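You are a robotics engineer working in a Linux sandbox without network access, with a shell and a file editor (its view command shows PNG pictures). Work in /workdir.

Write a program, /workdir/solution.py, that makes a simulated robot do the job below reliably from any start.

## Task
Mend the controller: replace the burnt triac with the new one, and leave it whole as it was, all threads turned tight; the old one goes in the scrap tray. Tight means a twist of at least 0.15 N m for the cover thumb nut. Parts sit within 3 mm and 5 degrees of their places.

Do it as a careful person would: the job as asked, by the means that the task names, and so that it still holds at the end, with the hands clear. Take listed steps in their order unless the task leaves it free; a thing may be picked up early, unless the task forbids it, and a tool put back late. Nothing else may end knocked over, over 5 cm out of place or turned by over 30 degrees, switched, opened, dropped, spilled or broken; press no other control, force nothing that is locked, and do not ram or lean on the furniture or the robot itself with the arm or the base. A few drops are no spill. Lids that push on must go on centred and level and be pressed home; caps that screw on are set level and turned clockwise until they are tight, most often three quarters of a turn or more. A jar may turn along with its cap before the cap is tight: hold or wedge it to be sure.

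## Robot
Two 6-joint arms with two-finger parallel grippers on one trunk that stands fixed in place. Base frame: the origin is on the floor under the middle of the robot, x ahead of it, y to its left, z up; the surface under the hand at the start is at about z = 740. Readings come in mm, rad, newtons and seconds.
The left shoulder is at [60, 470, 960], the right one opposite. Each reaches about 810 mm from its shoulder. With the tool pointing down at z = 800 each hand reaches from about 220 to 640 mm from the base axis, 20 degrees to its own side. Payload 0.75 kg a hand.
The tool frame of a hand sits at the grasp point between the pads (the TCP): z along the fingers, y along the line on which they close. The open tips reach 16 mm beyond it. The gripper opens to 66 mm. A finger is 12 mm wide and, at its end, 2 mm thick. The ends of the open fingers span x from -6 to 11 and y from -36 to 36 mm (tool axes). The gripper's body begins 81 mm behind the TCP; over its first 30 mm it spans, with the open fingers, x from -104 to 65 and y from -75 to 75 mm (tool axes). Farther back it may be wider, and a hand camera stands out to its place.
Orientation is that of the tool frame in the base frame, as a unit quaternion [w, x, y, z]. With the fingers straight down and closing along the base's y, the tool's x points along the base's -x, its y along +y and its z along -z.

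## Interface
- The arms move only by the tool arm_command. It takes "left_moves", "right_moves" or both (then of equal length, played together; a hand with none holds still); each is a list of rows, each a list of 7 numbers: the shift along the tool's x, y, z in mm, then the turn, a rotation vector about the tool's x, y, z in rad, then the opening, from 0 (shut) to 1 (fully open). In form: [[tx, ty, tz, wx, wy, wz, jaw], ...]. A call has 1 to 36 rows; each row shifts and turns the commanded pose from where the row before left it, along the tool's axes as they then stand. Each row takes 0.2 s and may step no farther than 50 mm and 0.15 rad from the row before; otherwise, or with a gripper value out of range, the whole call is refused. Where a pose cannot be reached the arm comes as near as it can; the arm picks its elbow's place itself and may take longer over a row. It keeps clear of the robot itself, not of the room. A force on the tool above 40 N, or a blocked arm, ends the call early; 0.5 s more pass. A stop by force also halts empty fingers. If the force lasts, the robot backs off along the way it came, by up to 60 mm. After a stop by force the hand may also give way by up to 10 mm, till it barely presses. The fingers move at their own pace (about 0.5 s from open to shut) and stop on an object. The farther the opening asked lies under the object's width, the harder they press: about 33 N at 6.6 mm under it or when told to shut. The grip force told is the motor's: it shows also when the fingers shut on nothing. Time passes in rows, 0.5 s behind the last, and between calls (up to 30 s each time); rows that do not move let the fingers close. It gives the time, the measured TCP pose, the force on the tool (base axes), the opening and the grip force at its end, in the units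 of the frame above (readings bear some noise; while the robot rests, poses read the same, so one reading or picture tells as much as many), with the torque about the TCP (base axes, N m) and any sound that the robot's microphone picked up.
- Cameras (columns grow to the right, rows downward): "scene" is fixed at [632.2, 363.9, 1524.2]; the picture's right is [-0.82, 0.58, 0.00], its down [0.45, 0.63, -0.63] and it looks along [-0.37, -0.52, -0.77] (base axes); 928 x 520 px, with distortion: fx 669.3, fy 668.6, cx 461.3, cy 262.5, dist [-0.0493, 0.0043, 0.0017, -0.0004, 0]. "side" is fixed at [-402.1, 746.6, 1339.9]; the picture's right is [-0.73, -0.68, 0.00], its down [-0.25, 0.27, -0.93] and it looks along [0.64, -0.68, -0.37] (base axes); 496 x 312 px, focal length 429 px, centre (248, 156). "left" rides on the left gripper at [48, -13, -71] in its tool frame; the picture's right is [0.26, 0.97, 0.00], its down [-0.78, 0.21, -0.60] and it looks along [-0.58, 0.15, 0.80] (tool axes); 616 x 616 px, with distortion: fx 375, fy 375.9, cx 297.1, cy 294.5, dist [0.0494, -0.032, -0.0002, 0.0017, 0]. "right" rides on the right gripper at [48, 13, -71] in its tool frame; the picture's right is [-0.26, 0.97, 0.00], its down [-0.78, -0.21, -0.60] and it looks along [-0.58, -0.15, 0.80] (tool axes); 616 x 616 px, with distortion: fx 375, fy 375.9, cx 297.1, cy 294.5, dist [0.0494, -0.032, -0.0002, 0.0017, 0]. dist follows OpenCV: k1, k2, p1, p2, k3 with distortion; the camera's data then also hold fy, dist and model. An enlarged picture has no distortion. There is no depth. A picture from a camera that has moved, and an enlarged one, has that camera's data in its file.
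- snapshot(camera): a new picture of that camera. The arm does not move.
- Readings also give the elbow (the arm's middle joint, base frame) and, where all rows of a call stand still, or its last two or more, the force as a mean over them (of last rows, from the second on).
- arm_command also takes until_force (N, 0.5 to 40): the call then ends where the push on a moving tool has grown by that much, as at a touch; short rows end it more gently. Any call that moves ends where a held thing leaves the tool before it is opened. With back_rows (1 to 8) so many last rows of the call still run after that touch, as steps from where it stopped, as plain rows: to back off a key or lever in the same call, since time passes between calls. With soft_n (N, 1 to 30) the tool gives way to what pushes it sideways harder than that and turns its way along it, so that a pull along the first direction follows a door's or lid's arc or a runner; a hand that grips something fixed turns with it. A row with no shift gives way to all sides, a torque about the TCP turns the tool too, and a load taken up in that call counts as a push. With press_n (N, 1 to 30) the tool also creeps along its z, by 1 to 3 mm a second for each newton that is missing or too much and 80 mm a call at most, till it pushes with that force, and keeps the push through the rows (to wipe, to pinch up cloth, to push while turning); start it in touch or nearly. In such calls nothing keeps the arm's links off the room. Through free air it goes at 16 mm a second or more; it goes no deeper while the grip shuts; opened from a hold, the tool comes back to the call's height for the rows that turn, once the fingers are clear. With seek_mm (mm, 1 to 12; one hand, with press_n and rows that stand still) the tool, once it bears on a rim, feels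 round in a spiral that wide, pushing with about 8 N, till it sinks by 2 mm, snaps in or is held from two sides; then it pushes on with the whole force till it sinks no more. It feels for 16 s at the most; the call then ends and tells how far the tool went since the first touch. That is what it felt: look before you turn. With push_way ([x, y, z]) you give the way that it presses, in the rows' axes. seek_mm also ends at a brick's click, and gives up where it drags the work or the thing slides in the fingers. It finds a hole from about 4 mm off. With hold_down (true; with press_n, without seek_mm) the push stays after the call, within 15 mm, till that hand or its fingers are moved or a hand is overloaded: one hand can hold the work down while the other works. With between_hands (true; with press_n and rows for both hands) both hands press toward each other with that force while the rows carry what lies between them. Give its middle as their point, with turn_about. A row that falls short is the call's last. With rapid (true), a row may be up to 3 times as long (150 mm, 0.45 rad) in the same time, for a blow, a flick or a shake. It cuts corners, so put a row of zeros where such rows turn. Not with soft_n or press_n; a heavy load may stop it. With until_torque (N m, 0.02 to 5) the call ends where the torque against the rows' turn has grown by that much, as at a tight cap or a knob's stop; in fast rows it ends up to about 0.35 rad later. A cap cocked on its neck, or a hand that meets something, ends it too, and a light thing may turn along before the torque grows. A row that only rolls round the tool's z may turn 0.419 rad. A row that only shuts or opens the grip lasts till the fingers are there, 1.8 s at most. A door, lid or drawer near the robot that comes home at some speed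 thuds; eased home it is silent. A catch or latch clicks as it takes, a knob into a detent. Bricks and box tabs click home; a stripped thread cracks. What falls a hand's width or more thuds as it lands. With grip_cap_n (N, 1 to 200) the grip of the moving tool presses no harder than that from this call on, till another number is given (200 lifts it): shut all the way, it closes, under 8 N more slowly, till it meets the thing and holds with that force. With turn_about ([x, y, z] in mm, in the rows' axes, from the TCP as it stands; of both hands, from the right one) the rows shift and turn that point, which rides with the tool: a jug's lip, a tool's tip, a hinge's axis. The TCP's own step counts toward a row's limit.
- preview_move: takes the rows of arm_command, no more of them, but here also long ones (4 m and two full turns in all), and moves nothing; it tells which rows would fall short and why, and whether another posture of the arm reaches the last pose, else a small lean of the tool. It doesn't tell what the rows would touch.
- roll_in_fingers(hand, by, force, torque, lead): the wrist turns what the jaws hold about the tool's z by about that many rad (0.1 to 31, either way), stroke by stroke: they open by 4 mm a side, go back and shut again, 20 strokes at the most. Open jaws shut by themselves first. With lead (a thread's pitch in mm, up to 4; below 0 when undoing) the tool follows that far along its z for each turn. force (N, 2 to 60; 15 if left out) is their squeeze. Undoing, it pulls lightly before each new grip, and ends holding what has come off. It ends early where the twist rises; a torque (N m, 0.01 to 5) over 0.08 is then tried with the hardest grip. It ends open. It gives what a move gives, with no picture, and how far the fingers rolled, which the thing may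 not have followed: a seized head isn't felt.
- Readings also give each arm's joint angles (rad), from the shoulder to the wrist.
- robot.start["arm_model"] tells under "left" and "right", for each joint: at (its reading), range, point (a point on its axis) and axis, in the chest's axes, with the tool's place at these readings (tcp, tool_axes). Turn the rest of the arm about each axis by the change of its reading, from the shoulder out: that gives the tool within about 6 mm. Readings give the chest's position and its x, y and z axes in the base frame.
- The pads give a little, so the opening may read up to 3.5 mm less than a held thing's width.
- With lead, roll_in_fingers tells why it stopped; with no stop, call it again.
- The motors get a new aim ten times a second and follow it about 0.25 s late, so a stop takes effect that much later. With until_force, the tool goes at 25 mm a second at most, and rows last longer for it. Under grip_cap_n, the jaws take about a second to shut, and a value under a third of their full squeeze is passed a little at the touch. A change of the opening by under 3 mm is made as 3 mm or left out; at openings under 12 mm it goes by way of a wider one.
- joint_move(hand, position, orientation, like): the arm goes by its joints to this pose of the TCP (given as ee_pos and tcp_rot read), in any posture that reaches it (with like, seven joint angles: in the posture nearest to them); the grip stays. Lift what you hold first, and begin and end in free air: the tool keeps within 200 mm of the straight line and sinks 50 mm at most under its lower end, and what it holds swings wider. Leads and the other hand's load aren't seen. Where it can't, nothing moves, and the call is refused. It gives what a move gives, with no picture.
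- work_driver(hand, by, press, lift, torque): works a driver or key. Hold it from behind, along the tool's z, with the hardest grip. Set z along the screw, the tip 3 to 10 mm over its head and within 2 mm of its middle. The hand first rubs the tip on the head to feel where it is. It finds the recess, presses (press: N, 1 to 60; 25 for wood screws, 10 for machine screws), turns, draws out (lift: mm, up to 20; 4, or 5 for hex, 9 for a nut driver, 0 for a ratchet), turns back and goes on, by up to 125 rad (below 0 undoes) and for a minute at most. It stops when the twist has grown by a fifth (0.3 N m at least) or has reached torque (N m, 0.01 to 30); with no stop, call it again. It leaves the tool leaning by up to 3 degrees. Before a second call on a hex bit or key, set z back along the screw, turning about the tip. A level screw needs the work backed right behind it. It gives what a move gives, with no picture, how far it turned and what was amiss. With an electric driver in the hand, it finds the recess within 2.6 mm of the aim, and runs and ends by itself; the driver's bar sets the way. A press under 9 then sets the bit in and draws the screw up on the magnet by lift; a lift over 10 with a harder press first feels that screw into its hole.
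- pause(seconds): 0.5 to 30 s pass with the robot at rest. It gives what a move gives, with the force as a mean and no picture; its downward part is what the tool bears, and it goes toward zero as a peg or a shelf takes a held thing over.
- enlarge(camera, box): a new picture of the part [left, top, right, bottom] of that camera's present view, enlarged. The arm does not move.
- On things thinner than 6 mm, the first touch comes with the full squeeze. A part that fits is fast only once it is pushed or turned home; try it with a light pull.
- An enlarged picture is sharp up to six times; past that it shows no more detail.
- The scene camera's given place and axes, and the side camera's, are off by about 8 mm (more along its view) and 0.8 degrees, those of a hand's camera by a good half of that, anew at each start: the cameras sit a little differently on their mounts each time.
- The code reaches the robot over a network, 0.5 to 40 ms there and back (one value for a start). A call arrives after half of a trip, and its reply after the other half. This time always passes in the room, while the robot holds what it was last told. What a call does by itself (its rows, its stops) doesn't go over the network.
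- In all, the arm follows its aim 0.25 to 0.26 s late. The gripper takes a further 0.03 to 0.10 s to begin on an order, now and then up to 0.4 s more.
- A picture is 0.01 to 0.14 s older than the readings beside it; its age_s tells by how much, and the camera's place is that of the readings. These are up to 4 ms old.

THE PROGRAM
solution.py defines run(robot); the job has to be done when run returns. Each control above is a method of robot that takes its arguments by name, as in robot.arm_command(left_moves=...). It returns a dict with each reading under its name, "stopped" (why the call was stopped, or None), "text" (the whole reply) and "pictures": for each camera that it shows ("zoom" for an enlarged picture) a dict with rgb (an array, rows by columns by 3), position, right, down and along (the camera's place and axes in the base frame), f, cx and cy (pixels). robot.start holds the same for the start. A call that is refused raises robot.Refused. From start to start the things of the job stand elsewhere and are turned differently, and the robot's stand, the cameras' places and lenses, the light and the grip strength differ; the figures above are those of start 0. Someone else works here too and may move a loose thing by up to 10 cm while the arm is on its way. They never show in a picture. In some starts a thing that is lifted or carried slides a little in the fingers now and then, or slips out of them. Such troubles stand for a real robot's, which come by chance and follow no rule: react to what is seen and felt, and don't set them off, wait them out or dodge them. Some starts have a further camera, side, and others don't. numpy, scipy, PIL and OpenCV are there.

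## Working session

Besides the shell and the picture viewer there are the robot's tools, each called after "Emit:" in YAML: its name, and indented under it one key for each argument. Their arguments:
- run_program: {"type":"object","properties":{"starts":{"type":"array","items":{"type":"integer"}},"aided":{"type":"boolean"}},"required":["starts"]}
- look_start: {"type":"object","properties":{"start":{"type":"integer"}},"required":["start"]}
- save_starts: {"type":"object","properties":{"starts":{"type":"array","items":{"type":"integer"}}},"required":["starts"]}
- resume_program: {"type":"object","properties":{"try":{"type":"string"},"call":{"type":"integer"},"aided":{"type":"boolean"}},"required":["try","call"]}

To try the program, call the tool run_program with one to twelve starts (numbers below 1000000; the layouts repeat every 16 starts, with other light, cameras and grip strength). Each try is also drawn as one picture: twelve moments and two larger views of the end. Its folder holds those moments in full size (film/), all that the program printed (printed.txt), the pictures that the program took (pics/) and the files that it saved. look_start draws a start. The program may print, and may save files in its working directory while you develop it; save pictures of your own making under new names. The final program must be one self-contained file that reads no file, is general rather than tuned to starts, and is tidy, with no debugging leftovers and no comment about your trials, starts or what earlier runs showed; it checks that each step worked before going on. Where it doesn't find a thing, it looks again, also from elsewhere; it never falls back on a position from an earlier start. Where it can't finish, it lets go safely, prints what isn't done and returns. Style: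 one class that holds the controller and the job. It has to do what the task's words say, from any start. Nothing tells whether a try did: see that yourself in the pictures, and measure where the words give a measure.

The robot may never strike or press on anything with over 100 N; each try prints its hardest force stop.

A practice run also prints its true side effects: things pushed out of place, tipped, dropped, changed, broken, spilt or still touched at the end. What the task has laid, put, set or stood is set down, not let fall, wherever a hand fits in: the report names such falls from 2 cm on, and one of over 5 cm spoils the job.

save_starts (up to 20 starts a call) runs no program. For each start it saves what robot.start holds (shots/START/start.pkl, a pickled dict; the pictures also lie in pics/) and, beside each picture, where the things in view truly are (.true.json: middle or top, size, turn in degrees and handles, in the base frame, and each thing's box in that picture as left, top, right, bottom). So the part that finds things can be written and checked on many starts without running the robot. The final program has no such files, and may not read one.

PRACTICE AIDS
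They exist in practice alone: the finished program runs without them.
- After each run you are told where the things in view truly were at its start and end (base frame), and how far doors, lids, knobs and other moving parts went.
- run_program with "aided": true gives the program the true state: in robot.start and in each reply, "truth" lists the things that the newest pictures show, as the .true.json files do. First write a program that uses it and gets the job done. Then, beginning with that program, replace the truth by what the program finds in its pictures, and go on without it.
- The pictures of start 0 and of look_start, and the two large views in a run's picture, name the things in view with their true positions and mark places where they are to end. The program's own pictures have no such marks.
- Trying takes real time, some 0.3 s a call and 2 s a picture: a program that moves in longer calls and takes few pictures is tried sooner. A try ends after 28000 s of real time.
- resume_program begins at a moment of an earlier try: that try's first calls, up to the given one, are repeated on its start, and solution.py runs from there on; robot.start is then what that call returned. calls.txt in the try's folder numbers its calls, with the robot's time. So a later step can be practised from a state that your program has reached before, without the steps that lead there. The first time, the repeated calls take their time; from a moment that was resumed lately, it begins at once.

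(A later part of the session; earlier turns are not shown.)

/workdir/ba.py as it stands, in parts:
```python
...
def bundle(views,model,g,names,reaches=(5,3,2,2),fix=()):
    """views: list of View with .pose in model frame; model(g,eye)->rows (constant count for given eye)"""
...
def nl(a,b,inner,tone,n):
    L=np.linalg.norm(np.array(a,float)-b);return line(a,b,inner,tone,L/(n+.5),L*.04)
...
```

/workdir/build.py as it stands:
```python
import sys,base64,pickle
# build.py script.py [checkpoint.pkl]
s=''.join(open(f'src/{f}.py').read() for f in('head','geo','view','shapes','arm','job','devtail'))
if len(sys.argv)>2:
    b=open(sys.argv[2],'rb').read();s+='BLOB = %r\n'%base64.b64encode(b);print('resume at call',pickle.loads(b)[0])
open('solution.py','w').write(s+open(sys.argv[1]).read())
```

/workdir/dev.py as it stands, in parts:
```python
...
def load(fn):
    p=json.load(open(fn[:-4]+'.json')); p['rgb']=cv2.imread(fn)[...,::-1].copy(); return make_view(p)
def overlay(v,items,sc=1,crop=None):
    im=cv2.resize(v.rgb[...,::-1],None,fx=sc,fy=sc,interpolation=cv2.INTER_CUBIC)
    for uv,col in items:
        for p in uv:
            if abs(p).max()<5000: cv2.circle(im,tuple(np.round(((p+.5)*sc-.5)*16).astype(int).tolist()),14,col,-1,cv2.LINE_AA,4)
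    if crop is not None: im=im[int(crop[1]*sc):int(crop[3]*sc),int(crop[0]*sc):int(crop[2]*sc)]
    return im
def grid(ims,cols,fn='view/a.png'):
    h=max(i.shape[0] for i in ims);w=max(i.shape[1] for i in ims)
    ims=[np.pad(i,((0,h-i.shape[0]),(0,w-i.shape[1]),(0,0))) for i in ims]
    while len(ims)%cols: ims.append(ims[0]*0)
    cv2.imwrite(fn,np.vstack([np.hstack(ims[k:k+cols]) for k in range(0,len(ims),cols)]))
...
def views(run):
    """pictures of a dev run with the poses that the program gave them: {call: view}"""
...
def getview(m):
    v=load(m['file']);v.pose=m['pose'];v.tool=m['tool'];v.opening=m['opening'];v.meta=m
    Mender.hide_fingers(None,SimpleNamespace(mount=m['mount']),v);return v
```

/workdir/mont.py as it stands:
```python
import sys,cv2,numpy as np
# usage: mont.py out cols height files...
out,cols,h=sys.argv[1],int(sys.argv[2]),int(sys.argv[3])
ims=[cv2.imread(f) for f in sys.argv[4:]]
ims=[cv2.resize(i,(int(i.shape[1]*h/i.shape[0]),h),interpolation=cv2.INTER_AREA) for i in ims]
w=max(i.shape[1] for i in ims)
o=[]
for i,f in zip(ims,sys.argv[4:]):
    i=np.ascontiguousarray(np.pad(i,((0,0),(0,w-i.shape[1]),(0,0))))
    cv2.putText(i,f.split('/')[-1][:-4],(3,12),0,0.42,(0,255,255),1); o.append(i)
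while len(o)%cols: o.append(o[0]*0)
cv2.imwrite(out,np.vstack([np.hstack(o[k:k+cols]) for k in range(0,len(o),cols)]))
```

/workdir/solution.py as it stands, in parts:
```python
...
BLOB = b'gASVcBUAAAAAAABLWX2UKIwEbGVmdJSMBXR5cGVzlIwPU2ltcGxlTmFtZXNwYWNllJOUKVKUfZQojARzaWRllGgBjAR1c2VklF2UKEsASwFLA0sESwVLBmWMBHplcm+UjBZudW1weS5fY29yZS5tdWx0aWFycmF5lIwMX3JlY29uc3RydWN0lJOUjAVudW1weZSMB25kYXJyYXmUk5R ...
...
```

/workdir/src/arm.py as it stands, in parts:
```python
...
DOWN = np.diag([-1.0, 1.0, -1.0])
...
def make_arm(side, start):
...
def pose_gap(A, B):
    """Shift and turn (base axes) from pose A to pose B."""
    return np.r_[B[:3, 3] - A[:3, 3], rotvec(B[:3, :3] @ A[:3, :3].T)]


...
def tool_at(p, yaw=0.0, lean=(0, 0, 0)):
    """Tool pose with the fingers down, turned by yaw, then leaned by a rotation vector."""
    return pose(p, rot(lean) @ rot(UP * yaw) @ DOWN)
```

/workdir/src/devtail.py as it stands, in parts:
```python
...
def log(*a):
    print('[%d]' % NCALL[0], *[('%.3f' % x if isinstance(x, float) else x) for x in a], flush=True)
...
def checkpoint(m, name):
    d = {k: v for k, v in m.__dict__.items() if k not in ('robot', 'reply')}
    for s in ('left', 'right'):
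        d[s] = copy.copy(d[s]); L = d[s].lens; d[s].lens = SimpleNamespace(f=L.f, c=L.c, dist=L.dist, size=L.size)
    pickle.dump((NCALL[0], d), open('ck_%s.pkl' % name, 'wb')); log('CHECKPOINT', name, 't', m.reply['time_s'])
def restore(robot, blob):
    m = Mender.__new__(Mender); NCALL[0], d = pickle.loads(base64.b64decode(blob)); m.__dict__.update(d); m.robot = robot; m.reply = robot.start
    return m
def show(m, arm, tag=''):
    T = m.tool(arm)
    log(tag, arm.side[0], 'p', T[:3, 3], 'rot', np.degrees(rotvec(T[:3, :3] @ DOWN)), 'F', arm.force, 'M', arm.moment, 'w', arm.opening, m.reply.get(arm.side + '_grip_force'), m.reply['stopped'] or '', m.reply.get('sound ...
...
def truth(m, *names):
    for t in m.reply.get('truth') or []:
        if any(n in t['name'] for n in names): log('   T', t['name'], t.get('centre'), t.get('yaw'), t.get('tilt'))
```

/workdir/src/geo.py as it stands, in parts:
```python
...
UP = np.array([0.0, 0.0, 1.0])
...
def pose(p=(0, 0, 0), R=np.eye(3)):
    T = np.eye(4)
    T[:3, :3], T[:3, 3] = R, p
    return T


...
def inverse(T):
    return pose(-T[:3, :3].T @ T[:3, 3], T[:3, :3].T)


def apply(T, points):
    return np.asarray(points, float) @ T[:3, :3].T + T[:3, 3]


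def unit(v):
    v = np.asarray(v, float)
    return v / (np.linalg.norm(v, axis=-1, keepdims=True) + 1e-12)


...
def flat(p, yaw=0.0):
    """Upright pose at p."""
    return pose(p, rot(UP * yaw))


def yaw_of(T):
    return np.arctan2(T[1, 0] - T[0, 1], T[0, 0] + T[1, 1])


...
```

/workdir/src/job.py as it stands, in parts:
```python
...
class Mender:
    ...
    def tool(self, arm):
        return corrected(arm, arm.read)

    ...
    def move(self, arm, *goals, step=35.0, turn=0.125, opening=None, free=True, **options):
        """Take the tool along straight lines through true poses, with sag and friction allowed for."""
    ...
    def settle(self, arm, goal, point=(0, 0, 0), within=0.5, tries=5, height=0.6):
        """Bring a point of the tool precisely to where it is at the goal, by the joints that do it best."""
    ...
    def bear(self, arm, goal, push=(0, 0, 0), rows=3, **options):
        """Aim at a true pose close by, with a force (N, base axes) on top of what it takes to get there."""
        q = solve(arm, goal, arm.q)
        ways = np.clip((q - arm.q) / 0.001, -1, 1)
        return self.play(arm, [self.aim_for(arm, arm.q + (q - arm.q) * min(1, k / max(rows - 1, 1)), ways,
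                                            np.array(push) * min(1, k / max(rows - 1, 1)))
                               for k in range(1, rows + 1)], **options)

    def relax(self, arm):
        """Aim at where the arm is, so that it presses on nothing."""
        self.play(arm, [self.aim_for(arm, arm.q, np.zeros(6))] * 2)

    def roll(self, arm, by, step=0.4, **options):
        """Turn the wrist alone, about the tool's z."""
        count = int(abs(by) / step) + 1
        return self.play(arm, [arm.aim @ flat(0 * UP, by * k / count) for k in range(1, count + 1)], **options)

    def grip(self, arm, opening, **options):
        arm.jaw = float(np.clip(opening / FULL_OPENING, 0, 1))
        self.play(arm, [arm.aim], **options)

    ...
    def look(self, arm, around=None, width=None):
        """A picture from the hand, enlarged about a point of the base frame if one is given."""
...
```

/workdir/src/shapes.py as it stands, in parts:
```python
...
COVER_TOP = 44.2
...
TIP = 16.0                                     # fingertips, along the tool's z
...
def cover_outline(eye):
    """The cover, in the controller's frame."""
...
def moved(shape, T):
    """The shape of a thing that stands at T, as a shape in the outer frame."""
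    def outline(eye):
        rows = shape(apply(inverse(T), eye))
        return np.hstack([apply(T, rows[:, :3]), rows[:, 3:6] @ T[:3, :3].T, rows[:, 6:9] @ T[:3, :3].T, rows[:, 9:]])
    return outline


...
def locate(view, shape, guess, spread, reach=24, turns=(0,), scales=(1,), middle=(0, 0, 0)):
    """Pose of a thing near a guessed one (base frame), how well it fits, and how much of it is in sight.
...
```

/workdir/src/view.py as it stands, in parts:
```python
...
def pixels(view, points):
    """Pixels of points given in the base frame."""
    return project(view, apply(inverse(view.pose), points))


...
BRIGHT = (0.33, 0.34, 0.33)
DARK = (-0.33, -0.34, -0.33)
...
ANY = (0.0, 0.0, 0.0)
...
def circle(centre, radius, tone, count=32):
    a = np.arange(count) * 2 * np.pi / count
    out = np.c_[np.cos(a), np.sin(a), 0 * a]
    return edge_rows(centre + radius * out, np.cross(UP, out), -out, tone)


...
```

View /workdir/view/a.png

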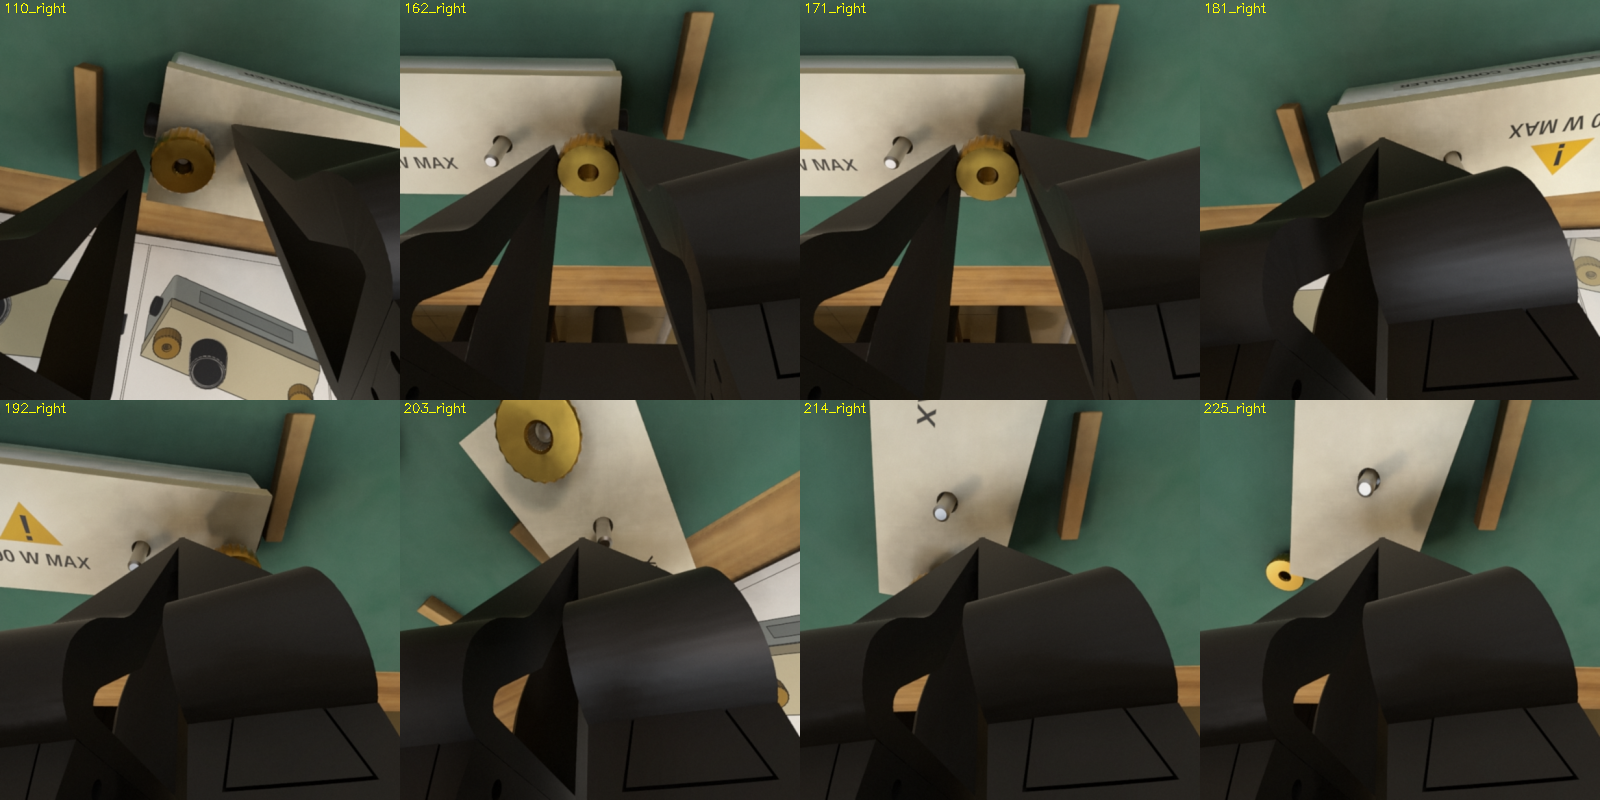

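```bash
cd /workdir
cat > e11.py <<'E'
def run(robot):
    m = restore(robot, BLOB)
    a, b = m.right, m.left
    def at(p, yaw, lean=(0,0,0)): return m.box @ tool_at(p, yaw, lean)
    def put(p, yaw):
        m.move(a, pose([0,0,35]) @ m.tool(a), step=10)
        m.roll(a, 0.5 - a.q[5])
        T = at(p, yaw)
        m.move(a, pose([0,0,80]) @ T, pose([0,0,8]) @ T); m.settle(a, pose([0,0,8]) @ T, within=1)
        m.bear(a, pose([0,0,-1]) @ T, (0,0,-2)); show(m, a, 'set'); m.relax(a)
        m.grip(a, 38); m.move(a, pose([0,0,90]) @ T)
    put([-95, -80, 3.5 + TIP], 0)
    y = 66
    m.move(a, at([0,y,110], 0))
    v = m.look(a)
    def shape(eye): return np.vstack([cover_outline(eye), moved(nut_outline, pose([0, 66, COVER_TOP]))(eye)])
    f = locate(v, shape, m.box, [3,3,3,.01,.01,.02]); log('box', f.fit, f.seen, pose_gap(m.box, f.pose))
    p = apply(f.pose, [0, y, COVER_TOP + 3.5 + TIP])
    m.move(a, tool_at(p), step=10)
    for k in range(7):
        m.roll(a, 2.85 - a.q[5])
        T = m.tool(a); yaw = yaw_of(T[:3,:3] @ DOWN)
        m.settle(a, tool_at(p + [0,0,0.875*k], yaw), within=0.8, tries=2)
        m.relax(a)
        m.grip(a, 0)
        m.roll(a, -5.7); show(m, a, 'rolled')
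        if k < 6: m.grip(a, 38)
    put([-95, -30, 3.5 + TIP], 0)
    m.move(a, at([0,20,130], np.pi/2), opening=66)
    m.move(a, at([0,0,100], np.pi/2))
    v = m.look(a)
    f = locate(v, cover_outline, m.box, [3,3,3,.01,.01,.02]); log('box', f.fit, f.seen, pose_gap(m.box, f.pose))
    m.box = flat(apply(f.pose,[0,0,44]), yaw_of(f.pose)) @ pose([0,0,-44])
    checkpoint(m, 'cover')
    T = at([0,0,37+TIP], np.pi/2) @ pose([-3.6,0,0])
    m.settle(a, pose([0,0,15]) @ T); m.move(a, T, step=5); m.settle(a, T); m.relax(a); m.look(a)
    m.grip(a, 0); show(m, a, 'gripped')
    for z in (4, 8, 14, 20):
        m.bear(a, pose([0,0,z]) @ T); show(m, a, 'up')
    m.look(a)
    m.move(a, pose([0,0,50]) @ T)
    m.move(a, pose([15,-172,50]) @ T, pose([15,-172,-15]) @ T); m.look(a)
    for z in (-20, -24):
        m.bear(a, pose([15,-172,z]) @ T, (0,0,-2)); show(m, a, 'set')
    m.relax(a); m.grip(a, 66); m.move(a, pose([15,-172,60]) @ T); m.look(a)
    checkpoint(m, 'open')
    for p, yaw, lean in (([0,0,130],0,(0,0,0)), ([0,20,90],0,(0,0,0)), ([-20,20,70],0,(0,-.3,0)), ([0,10,100],np.pi/2,(0,0,0)), ([0,10,80],-np.pi/2,(0,0,0)), ([20,10,110],0,(0,.3,0))):
        m.move(a, at(p, yaw, lean)); m.look(a); truth(m, 'triac'); m.look(a, apply(m.box, [0,22,25]), 70)
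E
python3 build.py e11.py runs/015_start0/ck_n6.pkl
```

```text
resume at call 133
```

Emit:
resume_program:
  try: "015_start0"
  call: 133
  aided: true

```text
start 0: the program ran to its end; ended at 311 s after 107 calls; force stops 0; side effects: none; picture: runs/016_start0/film.png
truly, at the start (base frame, mm): cream cover middle [444.0, -97.0, 790.0], turned -90.0 degrees; triac middle [312.0, 59.0, 759.0], turned 140.0 degrees; cover thumb nut middle [444.0, -31.0, 801.0], turned -90.0 degrees; cover thumb nut middle [444.0, -163.0, 801.0], turned -90.0 degrees; black controller knob middle [444.0, -123.0, 807.0], turned -90.0 degrees; scrap tray top [412.0, 108.0, 755.0], turned -8.0 degrees; scrap tray middle [412.0, 108.0, 760.0], turned -8.0 degrees; controller housing middle [444.0, -97.0, 781.0], turned -90.0 degrees; green project board middle [399.0, -97.0, 751.0], turned -90.0 degrees; controller leaflet middle [648.0, -118.0, 873.0], turned -90.0 degrees
truly, at the end (base frame, mm): cream cover middle [457.0, -269.0, 768.0], turned -91.0 degrees; triac middle [312.0, 59.0, 759.0], turned 140.0 degrees; cover thumb nut middle [350.0, -129.0, 757.0], turned 176.0 degrees; cover thumb nut middle [351.0, -177.0, 757.0], turned 119.0 degrees; black controller knob middle [351.0, -237.0, 760.0], turned -90.0 degrees; burnt triac middle [441.0, -68.0, 772.0], turned -90.0 degrees; scrap tray top [412.0, 108.0, 755.0], turned -8.0 degrees; controller housing middle [441.0, -98.0, 781.0], turned -90.0 degrees; green project board middle [399.0, -97.0, 751.0], turned -90.0 degrees; controller leaflet middle [648.0, -118.0, 873.0], turned -90.0 degrees; scrap tray middle [412.0, 108.0, 760.0], turned -8.0 degrees; blue t-shirt middle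 [603.0, 434.0, 786.0], its own corners (two of the hem, then the upper outer ends) [[561.0, 336.0, 742.0], [579.0, 368.0, 741.0], [642.0, 337.0, 770.0], [629.0, 338.0, 744.0]], the middle of its top edge [624.0, 493.0, 819.0], 12% lying open
-149.37] F [-3.7 -3.2  0.2] M [-0.03  0.11 -0.05] w 22.300 32.300  
[170] settled 2 [ 0.32  0.27 -1.14 -2.77 10.23  1.81]
[173] rolled r p [446.62 -36.8  820.25] rot [   0.33   -0.09 -149.03] F [-1.2 -0.9  0.2] M [ 0.17 -0.01 -0.08] w 22.700 33.900  
[177] settled 2 [ 0.21  0.19  2.27 -2.03 18.66  0.75]
[180] rolled r p [445.44 -37.1  816.18] rot [   0.62   -0.53 -148.94] F [2.3 4.7 1.8] M [-0.22  0.01 -0.07] w 22.700 32.900  
[183] settled 1 [ -0.48   0.44  -1.3  -15.19  18.81  -2.2 ]
[186] rolled r p [448.52 -35.72 824.25] rot [   1.53    1.02 -148.26] F [0.6 3.3 0.3] M [-0.03  0.07 -0.04] w 22.700 32.600  
[191] settled 2 [  0.55   0.61   0.47   4.89 -10.83   2.13]
[192] set r p [ 355.55 -131.25  772.6 ] rot [-0.15 -0.01 -0.06] F [-1.7 -2.9 15. ] M [-0.11  0.14  0.04] w 22.700 33.100  
[198] box 0.992 0.792 [-2.99 -1.46  2.    0.   -0.   -0.01]
[198] CHECKPOINT cover t 271.100
[200] settled 2 [ -0.41  -0.22   1.12 -17.25  -8.5    1.82]
[205] settled 4 [-0.01  0.27 -0.3  -0.91 -6.8  -1.29]
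[208] gripped r p [447.09 -98.39 806.46] rot [ 0.46  0.07 89.56] F [2.5 2.5 2. ] M [-0.25  0.04 -0.05] w 56.900 33.000  
[209] up r p [446.82 -97.58 809.54] rot [ 0.05 -0.18 89.59] F [ 0.7  0.9 -2.4] M [ 0.08 -0.01  0.04] w 56.900 32.900  
[210] up r p [446.32 -98.22 812.74] rot [ 0.05  0.02 89.59] F [-0.1  0.9 -3. ] M [ 0.04  0.   -0.04] w 56.900 32.600  
[211] up r p [446.25 -98.51 819.36] rot [-0.07  0.02 89.63] F [ 0.6  0.6 -2.9] M [ 0.07 -0.01 -0.01] w 56.900 33.000  
[212] up r p [446.15 -98.37 824.27] rot [-0.07  0.14 89.62] F [ 0.1 -0.5 -2.6] M [ 0.07 -0.06  0.  ] w 56.900 32.800  
[217] set r p [ 460.96 -271.02  784.48] rot [ 0.01 -0.01 89.36] F [1.9 0.  4.2] M [0.23 0.17 0.07] w 56.900 33.200  
[218] set r p [ 463.24 -269.62  784.28] rot [-0.01 -0.07 89.36] F [-4.6 -3.   6.2] M [-0.05  0.19  0.01] w 56.900 32.300  
[222] CHECKPOINT open t 292.900
[224]    T triac [312.0, 59.0, 759.0] 140.000 90
[224]    T burnt triac [441.0, -68.0, 772.0] -90.000 0
[227]    T triac [312.0, 59.0, 759.0] 140.000 90
[227]    T burnt triac [441.0, -68.0, 772.0] -90.000 0
[230]    T triac [312.0, 59.0, 759.0] 140.000 90
[230]    T burnt triac [441.0, -68.0, 772.0] -90.000 0
[233]    T triac [312.0, 59.0, 759.0] 140.000 90
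[233]    T burnt triac [441.0, -68.0, 772.0] -90.000 0
[236]    T triac [312.0, 59.0, 759.0] 140.000 90
[236]    T burnt triac [441.0, -68.0, 772.0] -90.000 0
[239]    T triac [312.0, 59.0, 759.0] 140.000 90
[239]    T burnt triac [441.0, -68.0, 772.0] -90.000 0
```

```bash
cd /workdir && ls runs/016_start0/pics/*.png | tail -18; python3 mont.py view/a.png 3 616 $(ls runs/016_start0/pics/*_right.png | tail -6);  python3 mont.py view/b.png 3 616 $(ls runs/016_start0/pics/*_zoom.png | tail -6)
```

```text
runs/016_start0/pics/175_right.png
runs/016_start0/pics/238_right.png
runs/016_start0/pics/247_right.png
runs/016_start0/pics/254_right.png
runs/016_start0/pics/257_right.png
runs/016_start0/pics/263_right.png
runs/016_start0/pics/265_right.png
runs/016_start0/pics/266_zoom.png
runs/016_start0/pics/268_right.png
runs/016_start0/pics/269_zoom.png
runs/016_start0/pics/271_right.png
runs/016_start0/pics/272_zoom.png
runs/016_start0/pics/275_right.png
runs/016_start0/pics/276_zoom.png
runs/016_start0/pics/278_right.png
runs/016_start0/pics/279_zoom.png
runs/016_start0/pics/281_right.png
runs/016_start0/pics/282_zoom.png
```

View /workdir/view/a.png

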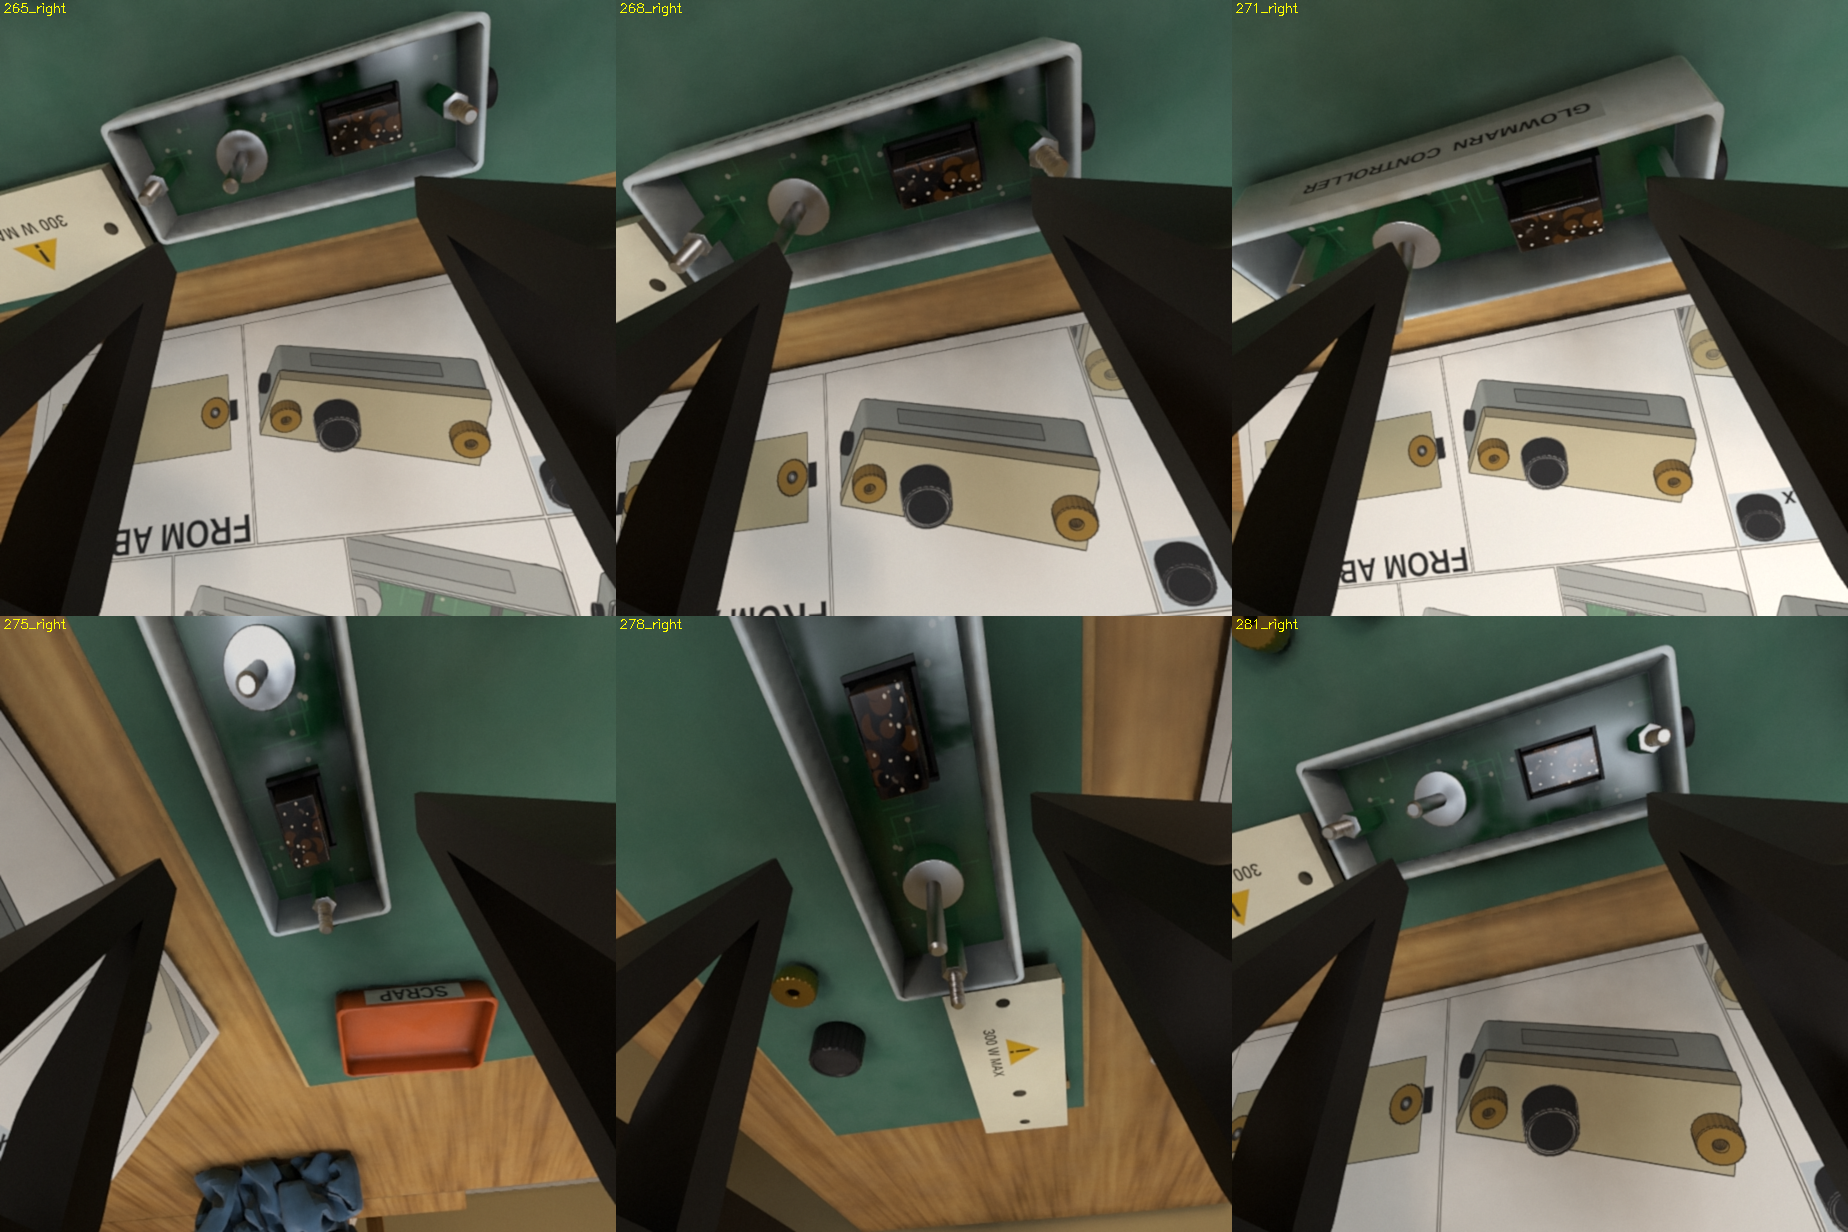

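View /workdir/view/b.png

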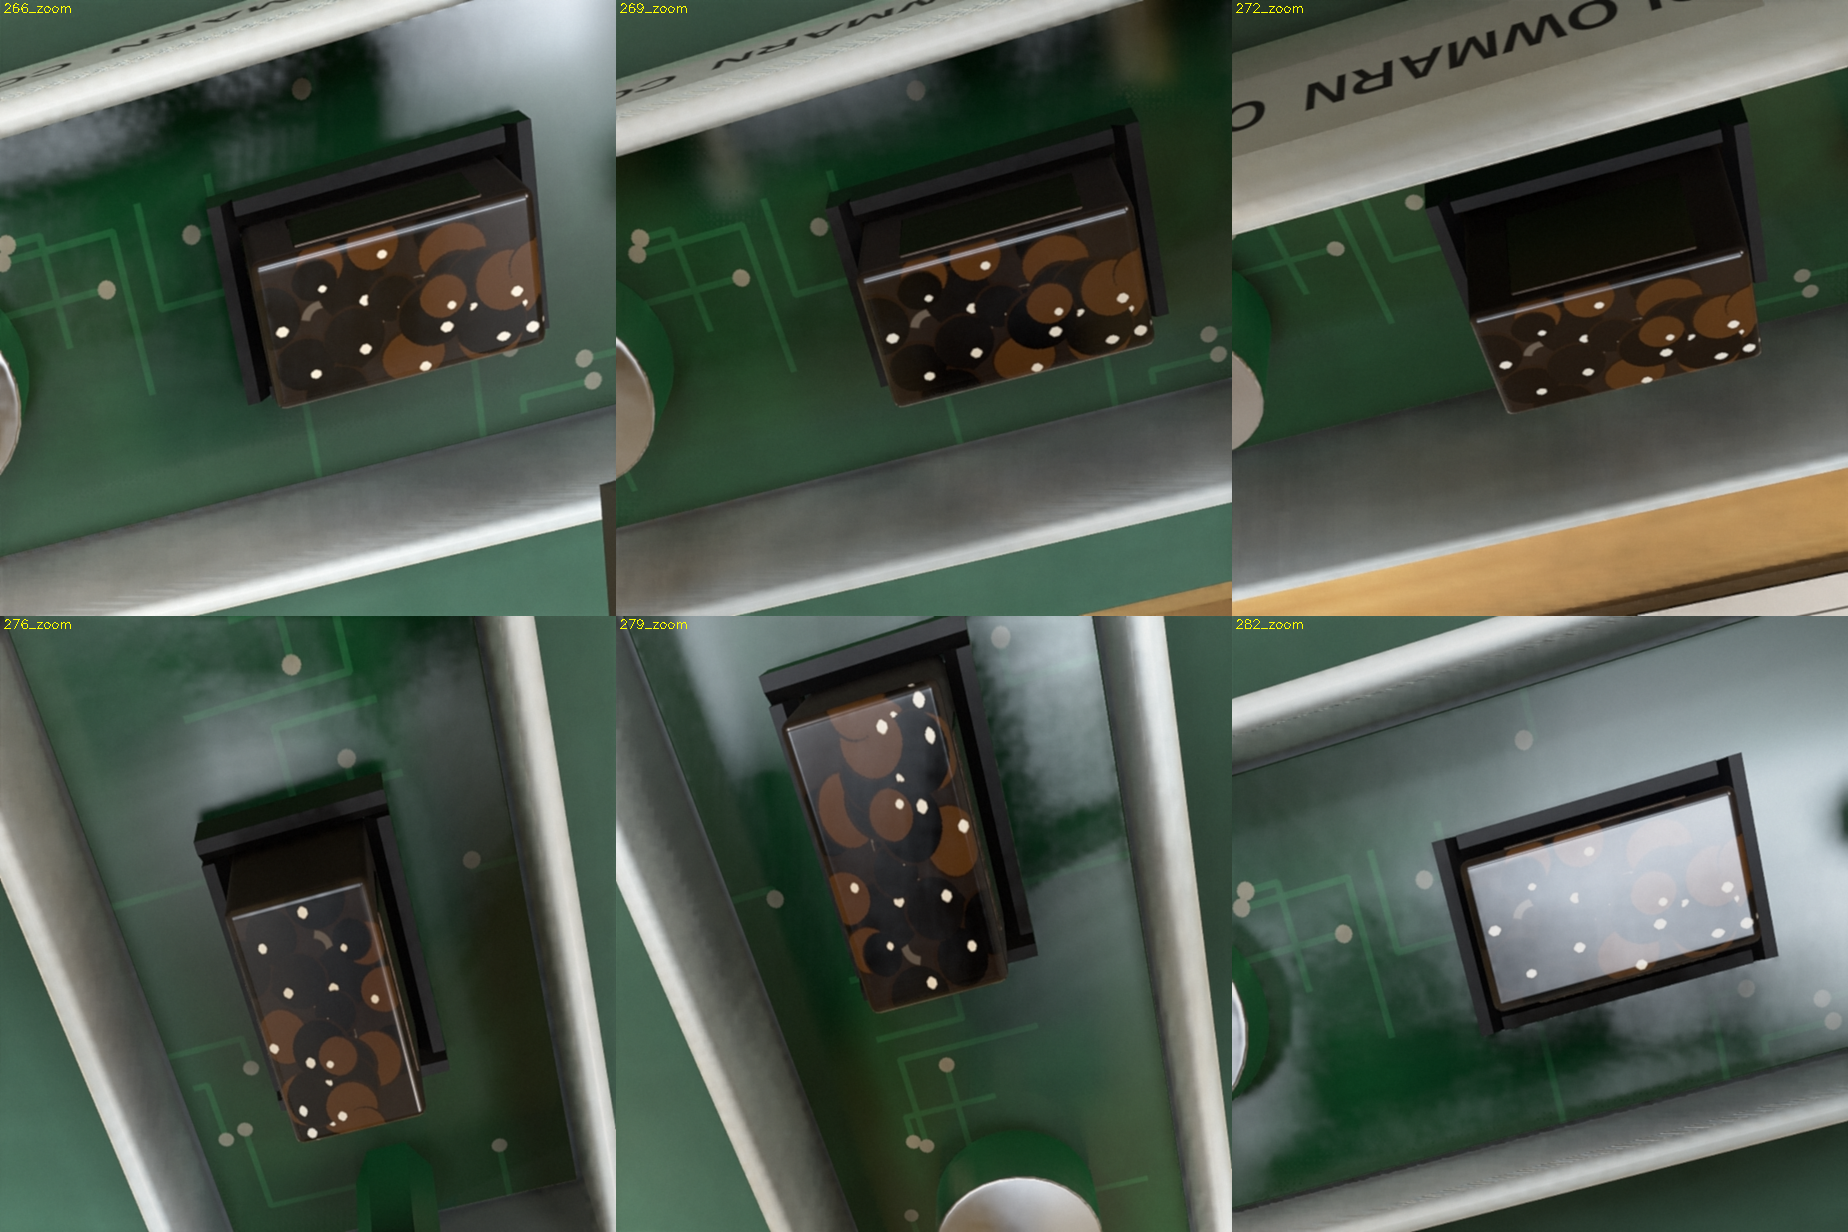

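```bash
cd /workdir
cat ba.py; cat a11.py | head -50; python3 -c "
from dev import *
st=pickle.load(open('shots/0/start.pkl','rb'));a=make_arm('left',st);print(apply(inverse(a.tool),a.points[4]),a.limits)"
```

```text
from dev import *
def bundle(views,model,g,names,reaches=(5,3,2,2),fix=()):
    """views: list of View with .pose in model frame; model(g,eye)->rows (constant count for given eye)"""
    g=np.array(g,float)
    for reach in reaches:
        H=np.eye(len(g))*1e-3;b=np.zeros(len(g));keep=[];al=[]
        for v in views:
            eye=v.pose[:3,3];T=inverse(v.pose);rows=model(g,eye);uv,n=image_edges(v,rows,T);o,f=nearest_edges(v,uv,n,rows[:,9:],reach);f&=in_sight(v,uv);tg=uv+o[:,None]*n
            F=lambda P,T:((project(v,apply(T,P))-tg)*n).sum(1)
            r=F(rows[:,:3],T);Jc=np.array([(F(rows[:,:3],T@twist(e*1e-5))-r)/1e-5 for e in np.eye(6)]).T
            Jg=np.array([(F(model(g+e*1e-4,eye)[:,:3],T)-r)/1e-4 for e in np.eye(len(g))]).T
            w=f/(1+(r/(reach*.4))**2)**2;A=np.linalg.inv(Jc.T@(Jc*w[:,None])+1e-3*np.eye(6));B=Jc.T@(Jg*w[:,None]);c=Jc.T@(w*r)
            H+=Jg.T@(Jg*w[:,None])-B.T@A@B;b+=Jg.T@(w*r)-B.T@A@c;keep.append((A,B,c));al.append(abs(r[f]))
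        for k in fix:H[names.index(k),names.index(k)]+=1e9
        dg=-np.linalg.solve(H,b);g+=dg
        for v,(A,B,c) in zip(views,keep):v.pose=inverse(inverse(v.pose)@twist(-A@(c+B@dg)))
    print('median',np.median(np.concatenate(al)));print(', '.join('%s %.2f'%x for x in zip(names,g)));return g
def nl(a,b,inner,tone,n):
    L=np.linalg.norm(np.array(a,float)-b);return line(a,b,inner,tone,L/(n+.5),L*.04)
def npoly(c,tone,n):
    c=np.array(c,float);return np.vstack([nl(a,b,c.mean(0),tone,k) for a,b,k in zip(c,np.roll(c,-1,0),np.broadcast_to(n,len(c)))])
from dev import *
# colour statistics (log chroma) of mat, cover, nut, wood, tray, triac in start pictures
for s in range(0,16,1):
    st=pickle.load(open(f'shots/{s}/start.pkl','rb'));o=[]
    for h in('right','left','scene'):
        v=make_view(st['pictures'][h]);L=v.log;a=L[...,1]-L[...,0];b=L[...,1]-L[...,2]
        m=(a>0.08)&(b>-0.08)&(v.image.max(2)>35);m=cv2.erode(m.astype(np.uint8),np.ones((7,7)))>0
        o+=[h[0],'%5d'%m.sum(),np.percentile(a[m],[5,50,95]),np.percentile(b[m],[5,50,95]),int(np.median(v.image[m][:,1]))]
    print(s,*o)
[  -0.09    0.02 -199.76] [[-3.05  3.05]
 [-1.82  1.22]
 [ 0.03  3.11]
 [-3.05  3.05]
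 [-1.83  2.2 ]
 [-3.05  3.05]]
```

```bash
cd /workdir && cat > a12.py <<'E'
from ba import *
M=views('runs/016_start0');ks=[k for k in M if k>222];vs=[getview(M[k]) for k in ks]
box=M[ks[0]]['box']
for v in vs: v.pose=inverse(box)@v.pose
def model(g,eye):
    ox,oy,ix,iy,zr,pr,pz,sr,sz,tr,tz,kx,k0,k1,kz=g
    P=[]
    for s in(-1,1):
        P+=[nl([s*ox,-oy+5,zr],[s*ox,oy-5,zr],[0,0,zr],BRIGHT,50),nl([-ox+5,s*oy,zr],[ox-5,s*oy,zr],[0,0,zr],BRIGHT,20)]
        P+=[circle([0,66*s,tz],tr,ANY,16)]
        P+=[nl([s*kx,k0,kz],[s*kx,k1,kz],[0,30,kz],ANY,10)]
    P+=[nl([-kx,k,kz],[kx,k,kz],[0,30,kz],ANY,8) for k in(k0,k1)]
    P+=[circle([0,-26,pz],pr,BRIGHT,40),circle([0,-26,sz],sr,ANY,16)]
    return np.vstack(P)
g=[28.5,77.5,26,75,35,10,20,3,60,3,53,11,12.5,47.5,15]
ims=[overlay(v,[(pixels(v,model(g,0)[:,:3]),(0,0,255))],1.5,(0,0,616,330)) for v in vs[0::2]]
grid(ims,2)
E
python3 a12.py
```

```text
(no output)
```

View /workdir/view/a.png

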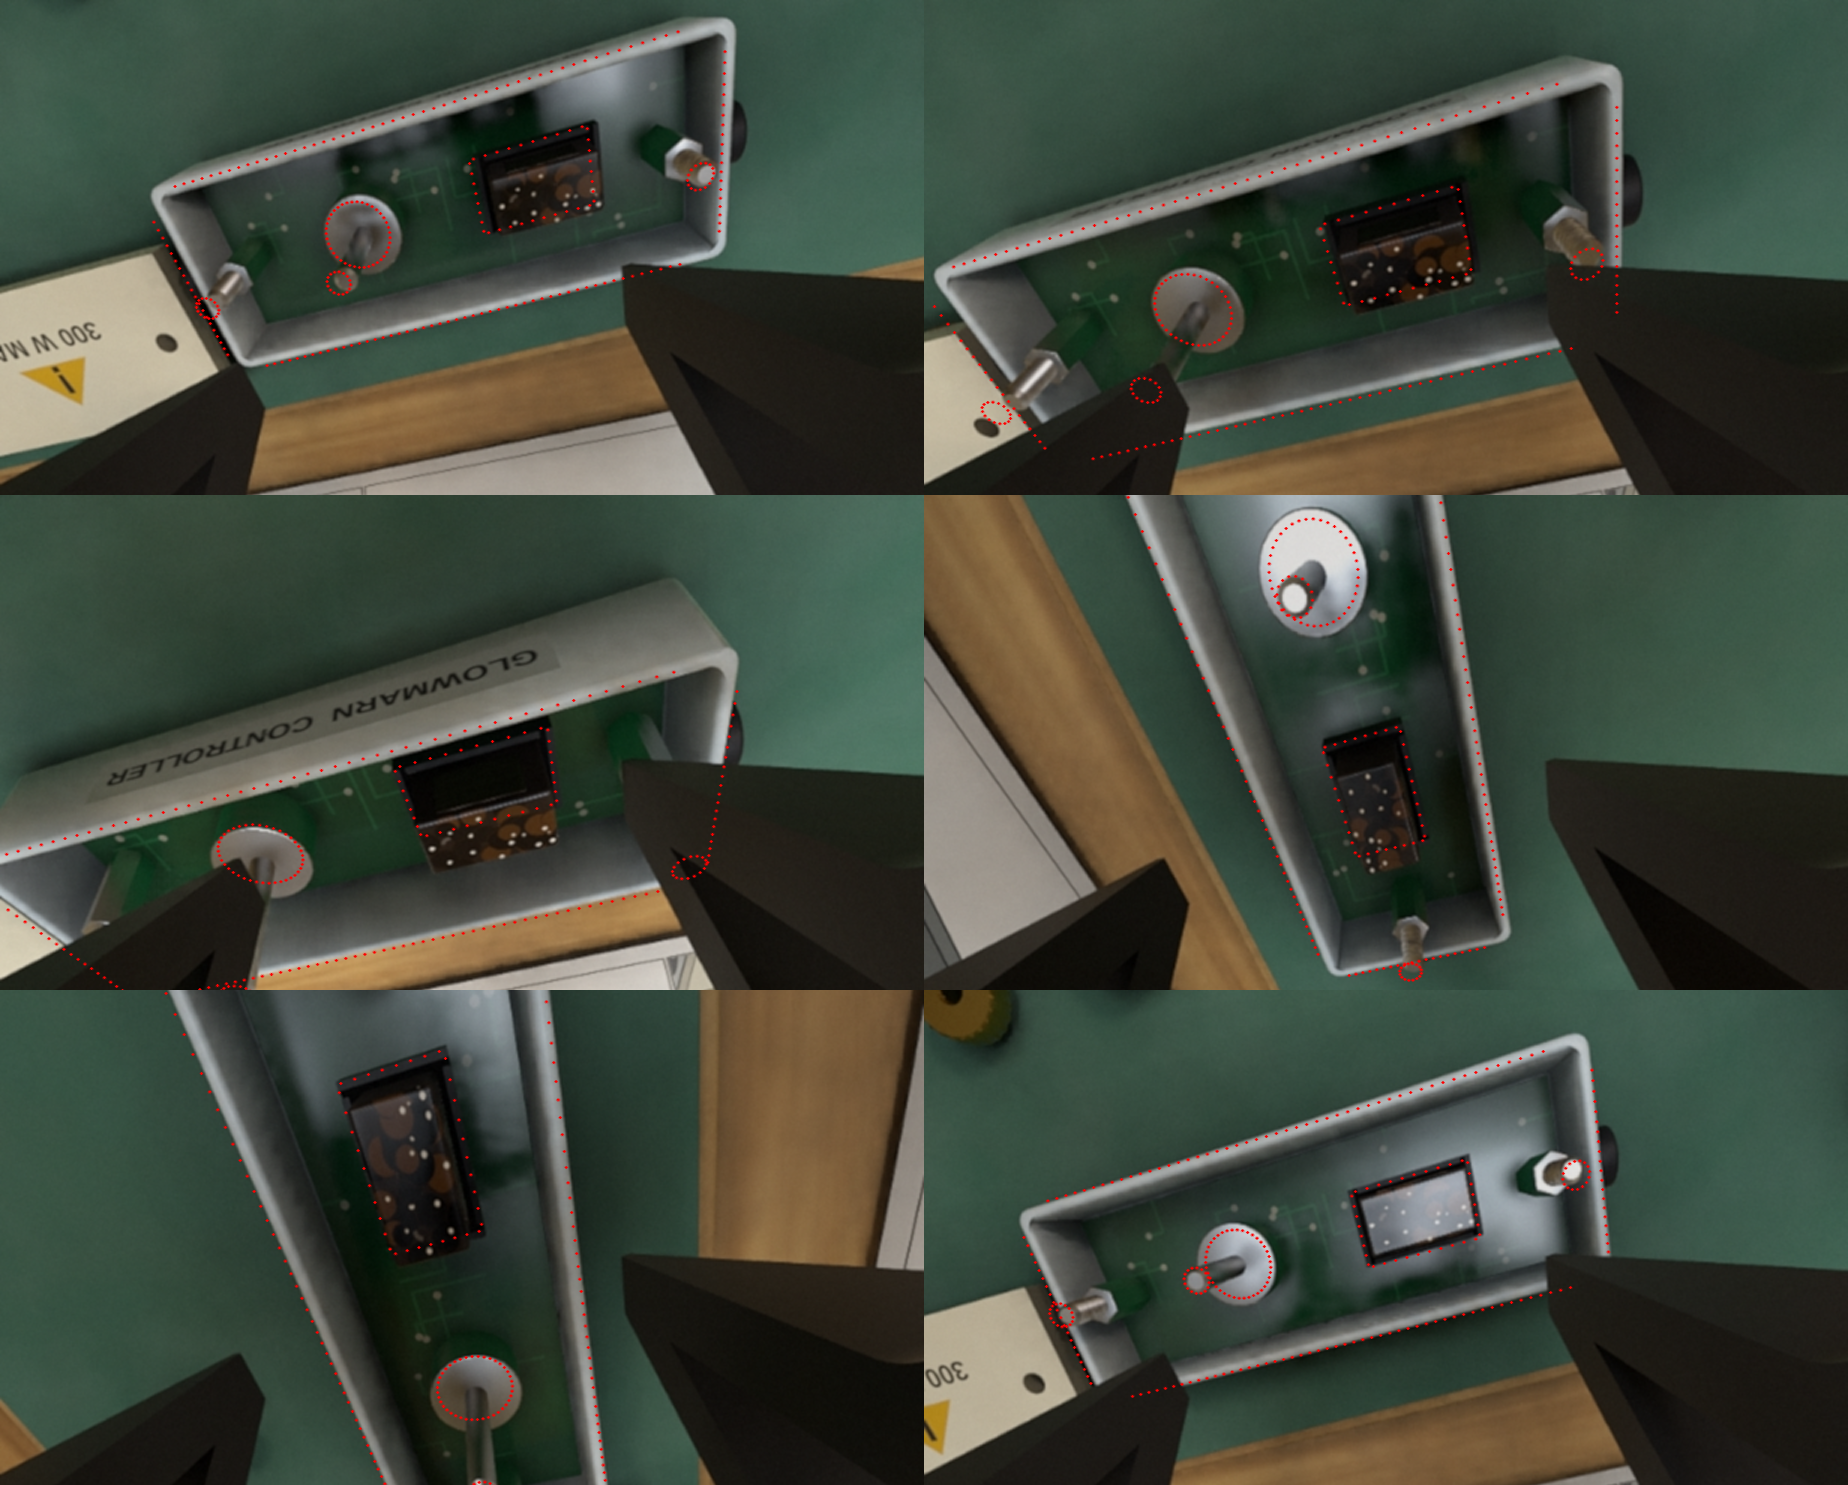

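```bash
cd /workdir && cat > a12.py <<'E'
from ba import *
M=views('runs/016_start0');ks=[k for k in M if k>222];vs=[getview(M[k]) for k in ks]
box=M[ks[0]]['box']
for v in vs: v.pose=inverse(box)@v.pose
def model(g,eye):
    mx,my,zc,rr,pr,pz,sr,sz,tr,tz,kx,k0,k1,kz,fx,fz=g
    P=[]
    for out,half,ln,n,h0 in(([1,0,0],mx,my,50,27),([-1,0,0],mx,my,50,27),([0,1,0],my,mx,20,76),([0,-1,0],my,mx,20,76)):
        out=np.array(out,float);al=np.cross(UP,out);c=out*half+zc*UP
        d=eye-c;nrm=unit(np.cross(al,d));nrm*=np.sign(nrm[2]) if abs(nrm[2])>1e-6 else 1
        P+=[nl(c+rr*nrm-al*(ln-4),c+rr*nrm+al*(ln-4),c,BRIGHT,n)]
        if eye@out>h0+25 and n==50:
            f=out*fx+fz*UP
            P+=[nl(f-al*(ln-4),f+al*(ln-4),c,ANY,n)]
    for s in(-1,1):
        P+=[circle([0,66*s,tz],tr,ANY,16)]
        if eye[1]*s>30*s+20: P+=[nl([-kx,(k0,k0,k1)[s+1],kz],[kx,(k0,k0,k1)[s+1],kz],[0,30,kz],ANY,8)]
        elif abs(eye[1]-30)<20: P+=[nl([-kx,(k0,k0,k1)[s+1],kz],[kx,(k0,k0,k1)[s+1],kz],[0,30,kz],DARK,8)]
    P+=[circle([0,-26,pz],pr,BRIGHT,40),circle([0,-26,sz],sr,ANY,16)]
    return np.vstack(P)
names='mx my zc rr pr pz sr sz tr tz kx k0 k1 kz fx fz'.split()
g=[27.5,76.5,34.5,1.5,12,22,2.6,60,2.5,53,11,12.5,47.5,17,29,1]
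W=vs[0::2]
for v in W:
    f=locate(v,lambda e:model(g,e),np.eye(4),[3,3,3,.01,.01,.02],10);v.pose=inverse(f.pose)@v.pose;print(f.fit,f.pose[:3,3])
g=bundle(W,model,g,names,(5,4,3,2,2,2),fix=('rr','zc','my','fx'))
ims=[overlay(v,[(pixels(v,model(g,v.pose[:3,3])[:,:3]),(0,0,255))],1.5,(0,0,616,330)) for v in W]
for v,k in zip(W,ks[0::2]): print(pose_gap(inverse(box)@M[k]['pose'],v.pose))
grid(ims,2)
E
python3 a12.py
```

```text
0.673728813559322 [-0.1   2.1  -1.09]
0.6020408163265306 [-0.    1.6  -2.93]
0.6482412060301508 [ 0.22 -0.21 -1.33]
0.8 [-0.2  -0.02 -1.04]
0.6994818652849741 [ 0.14  0.13 -1.73]
0.7413793103448276 [-0.44  0.24 -1.37]
median 0.15541308373090035
mx 27.56, my 76.50, zc 34.50, rr 1.50, pr 11.82, pz 24.49, sr 2.94, sz 60.63, tr 2.02, tz 52.30, kx 11.03, k0 12.46, k1 47.39, kz 14.57, fx 29.00, fz 0.36
[-0.31 -2.37  1.08 -0.   -0.    0.01]
[-0.22 -1.3   3.32 -0.    0.   -0.  ]
[ 0.66 -0.46  3.59  0.    0.01 -0.  ]
[-0.38 -0.2   1.21  0.   -0.   -0.01]
[-0.69  0.41  1.83 -0.   -0.    0.  ]
[ 1.22  1.44  1.4  -0.01  0.   -0.01]
```

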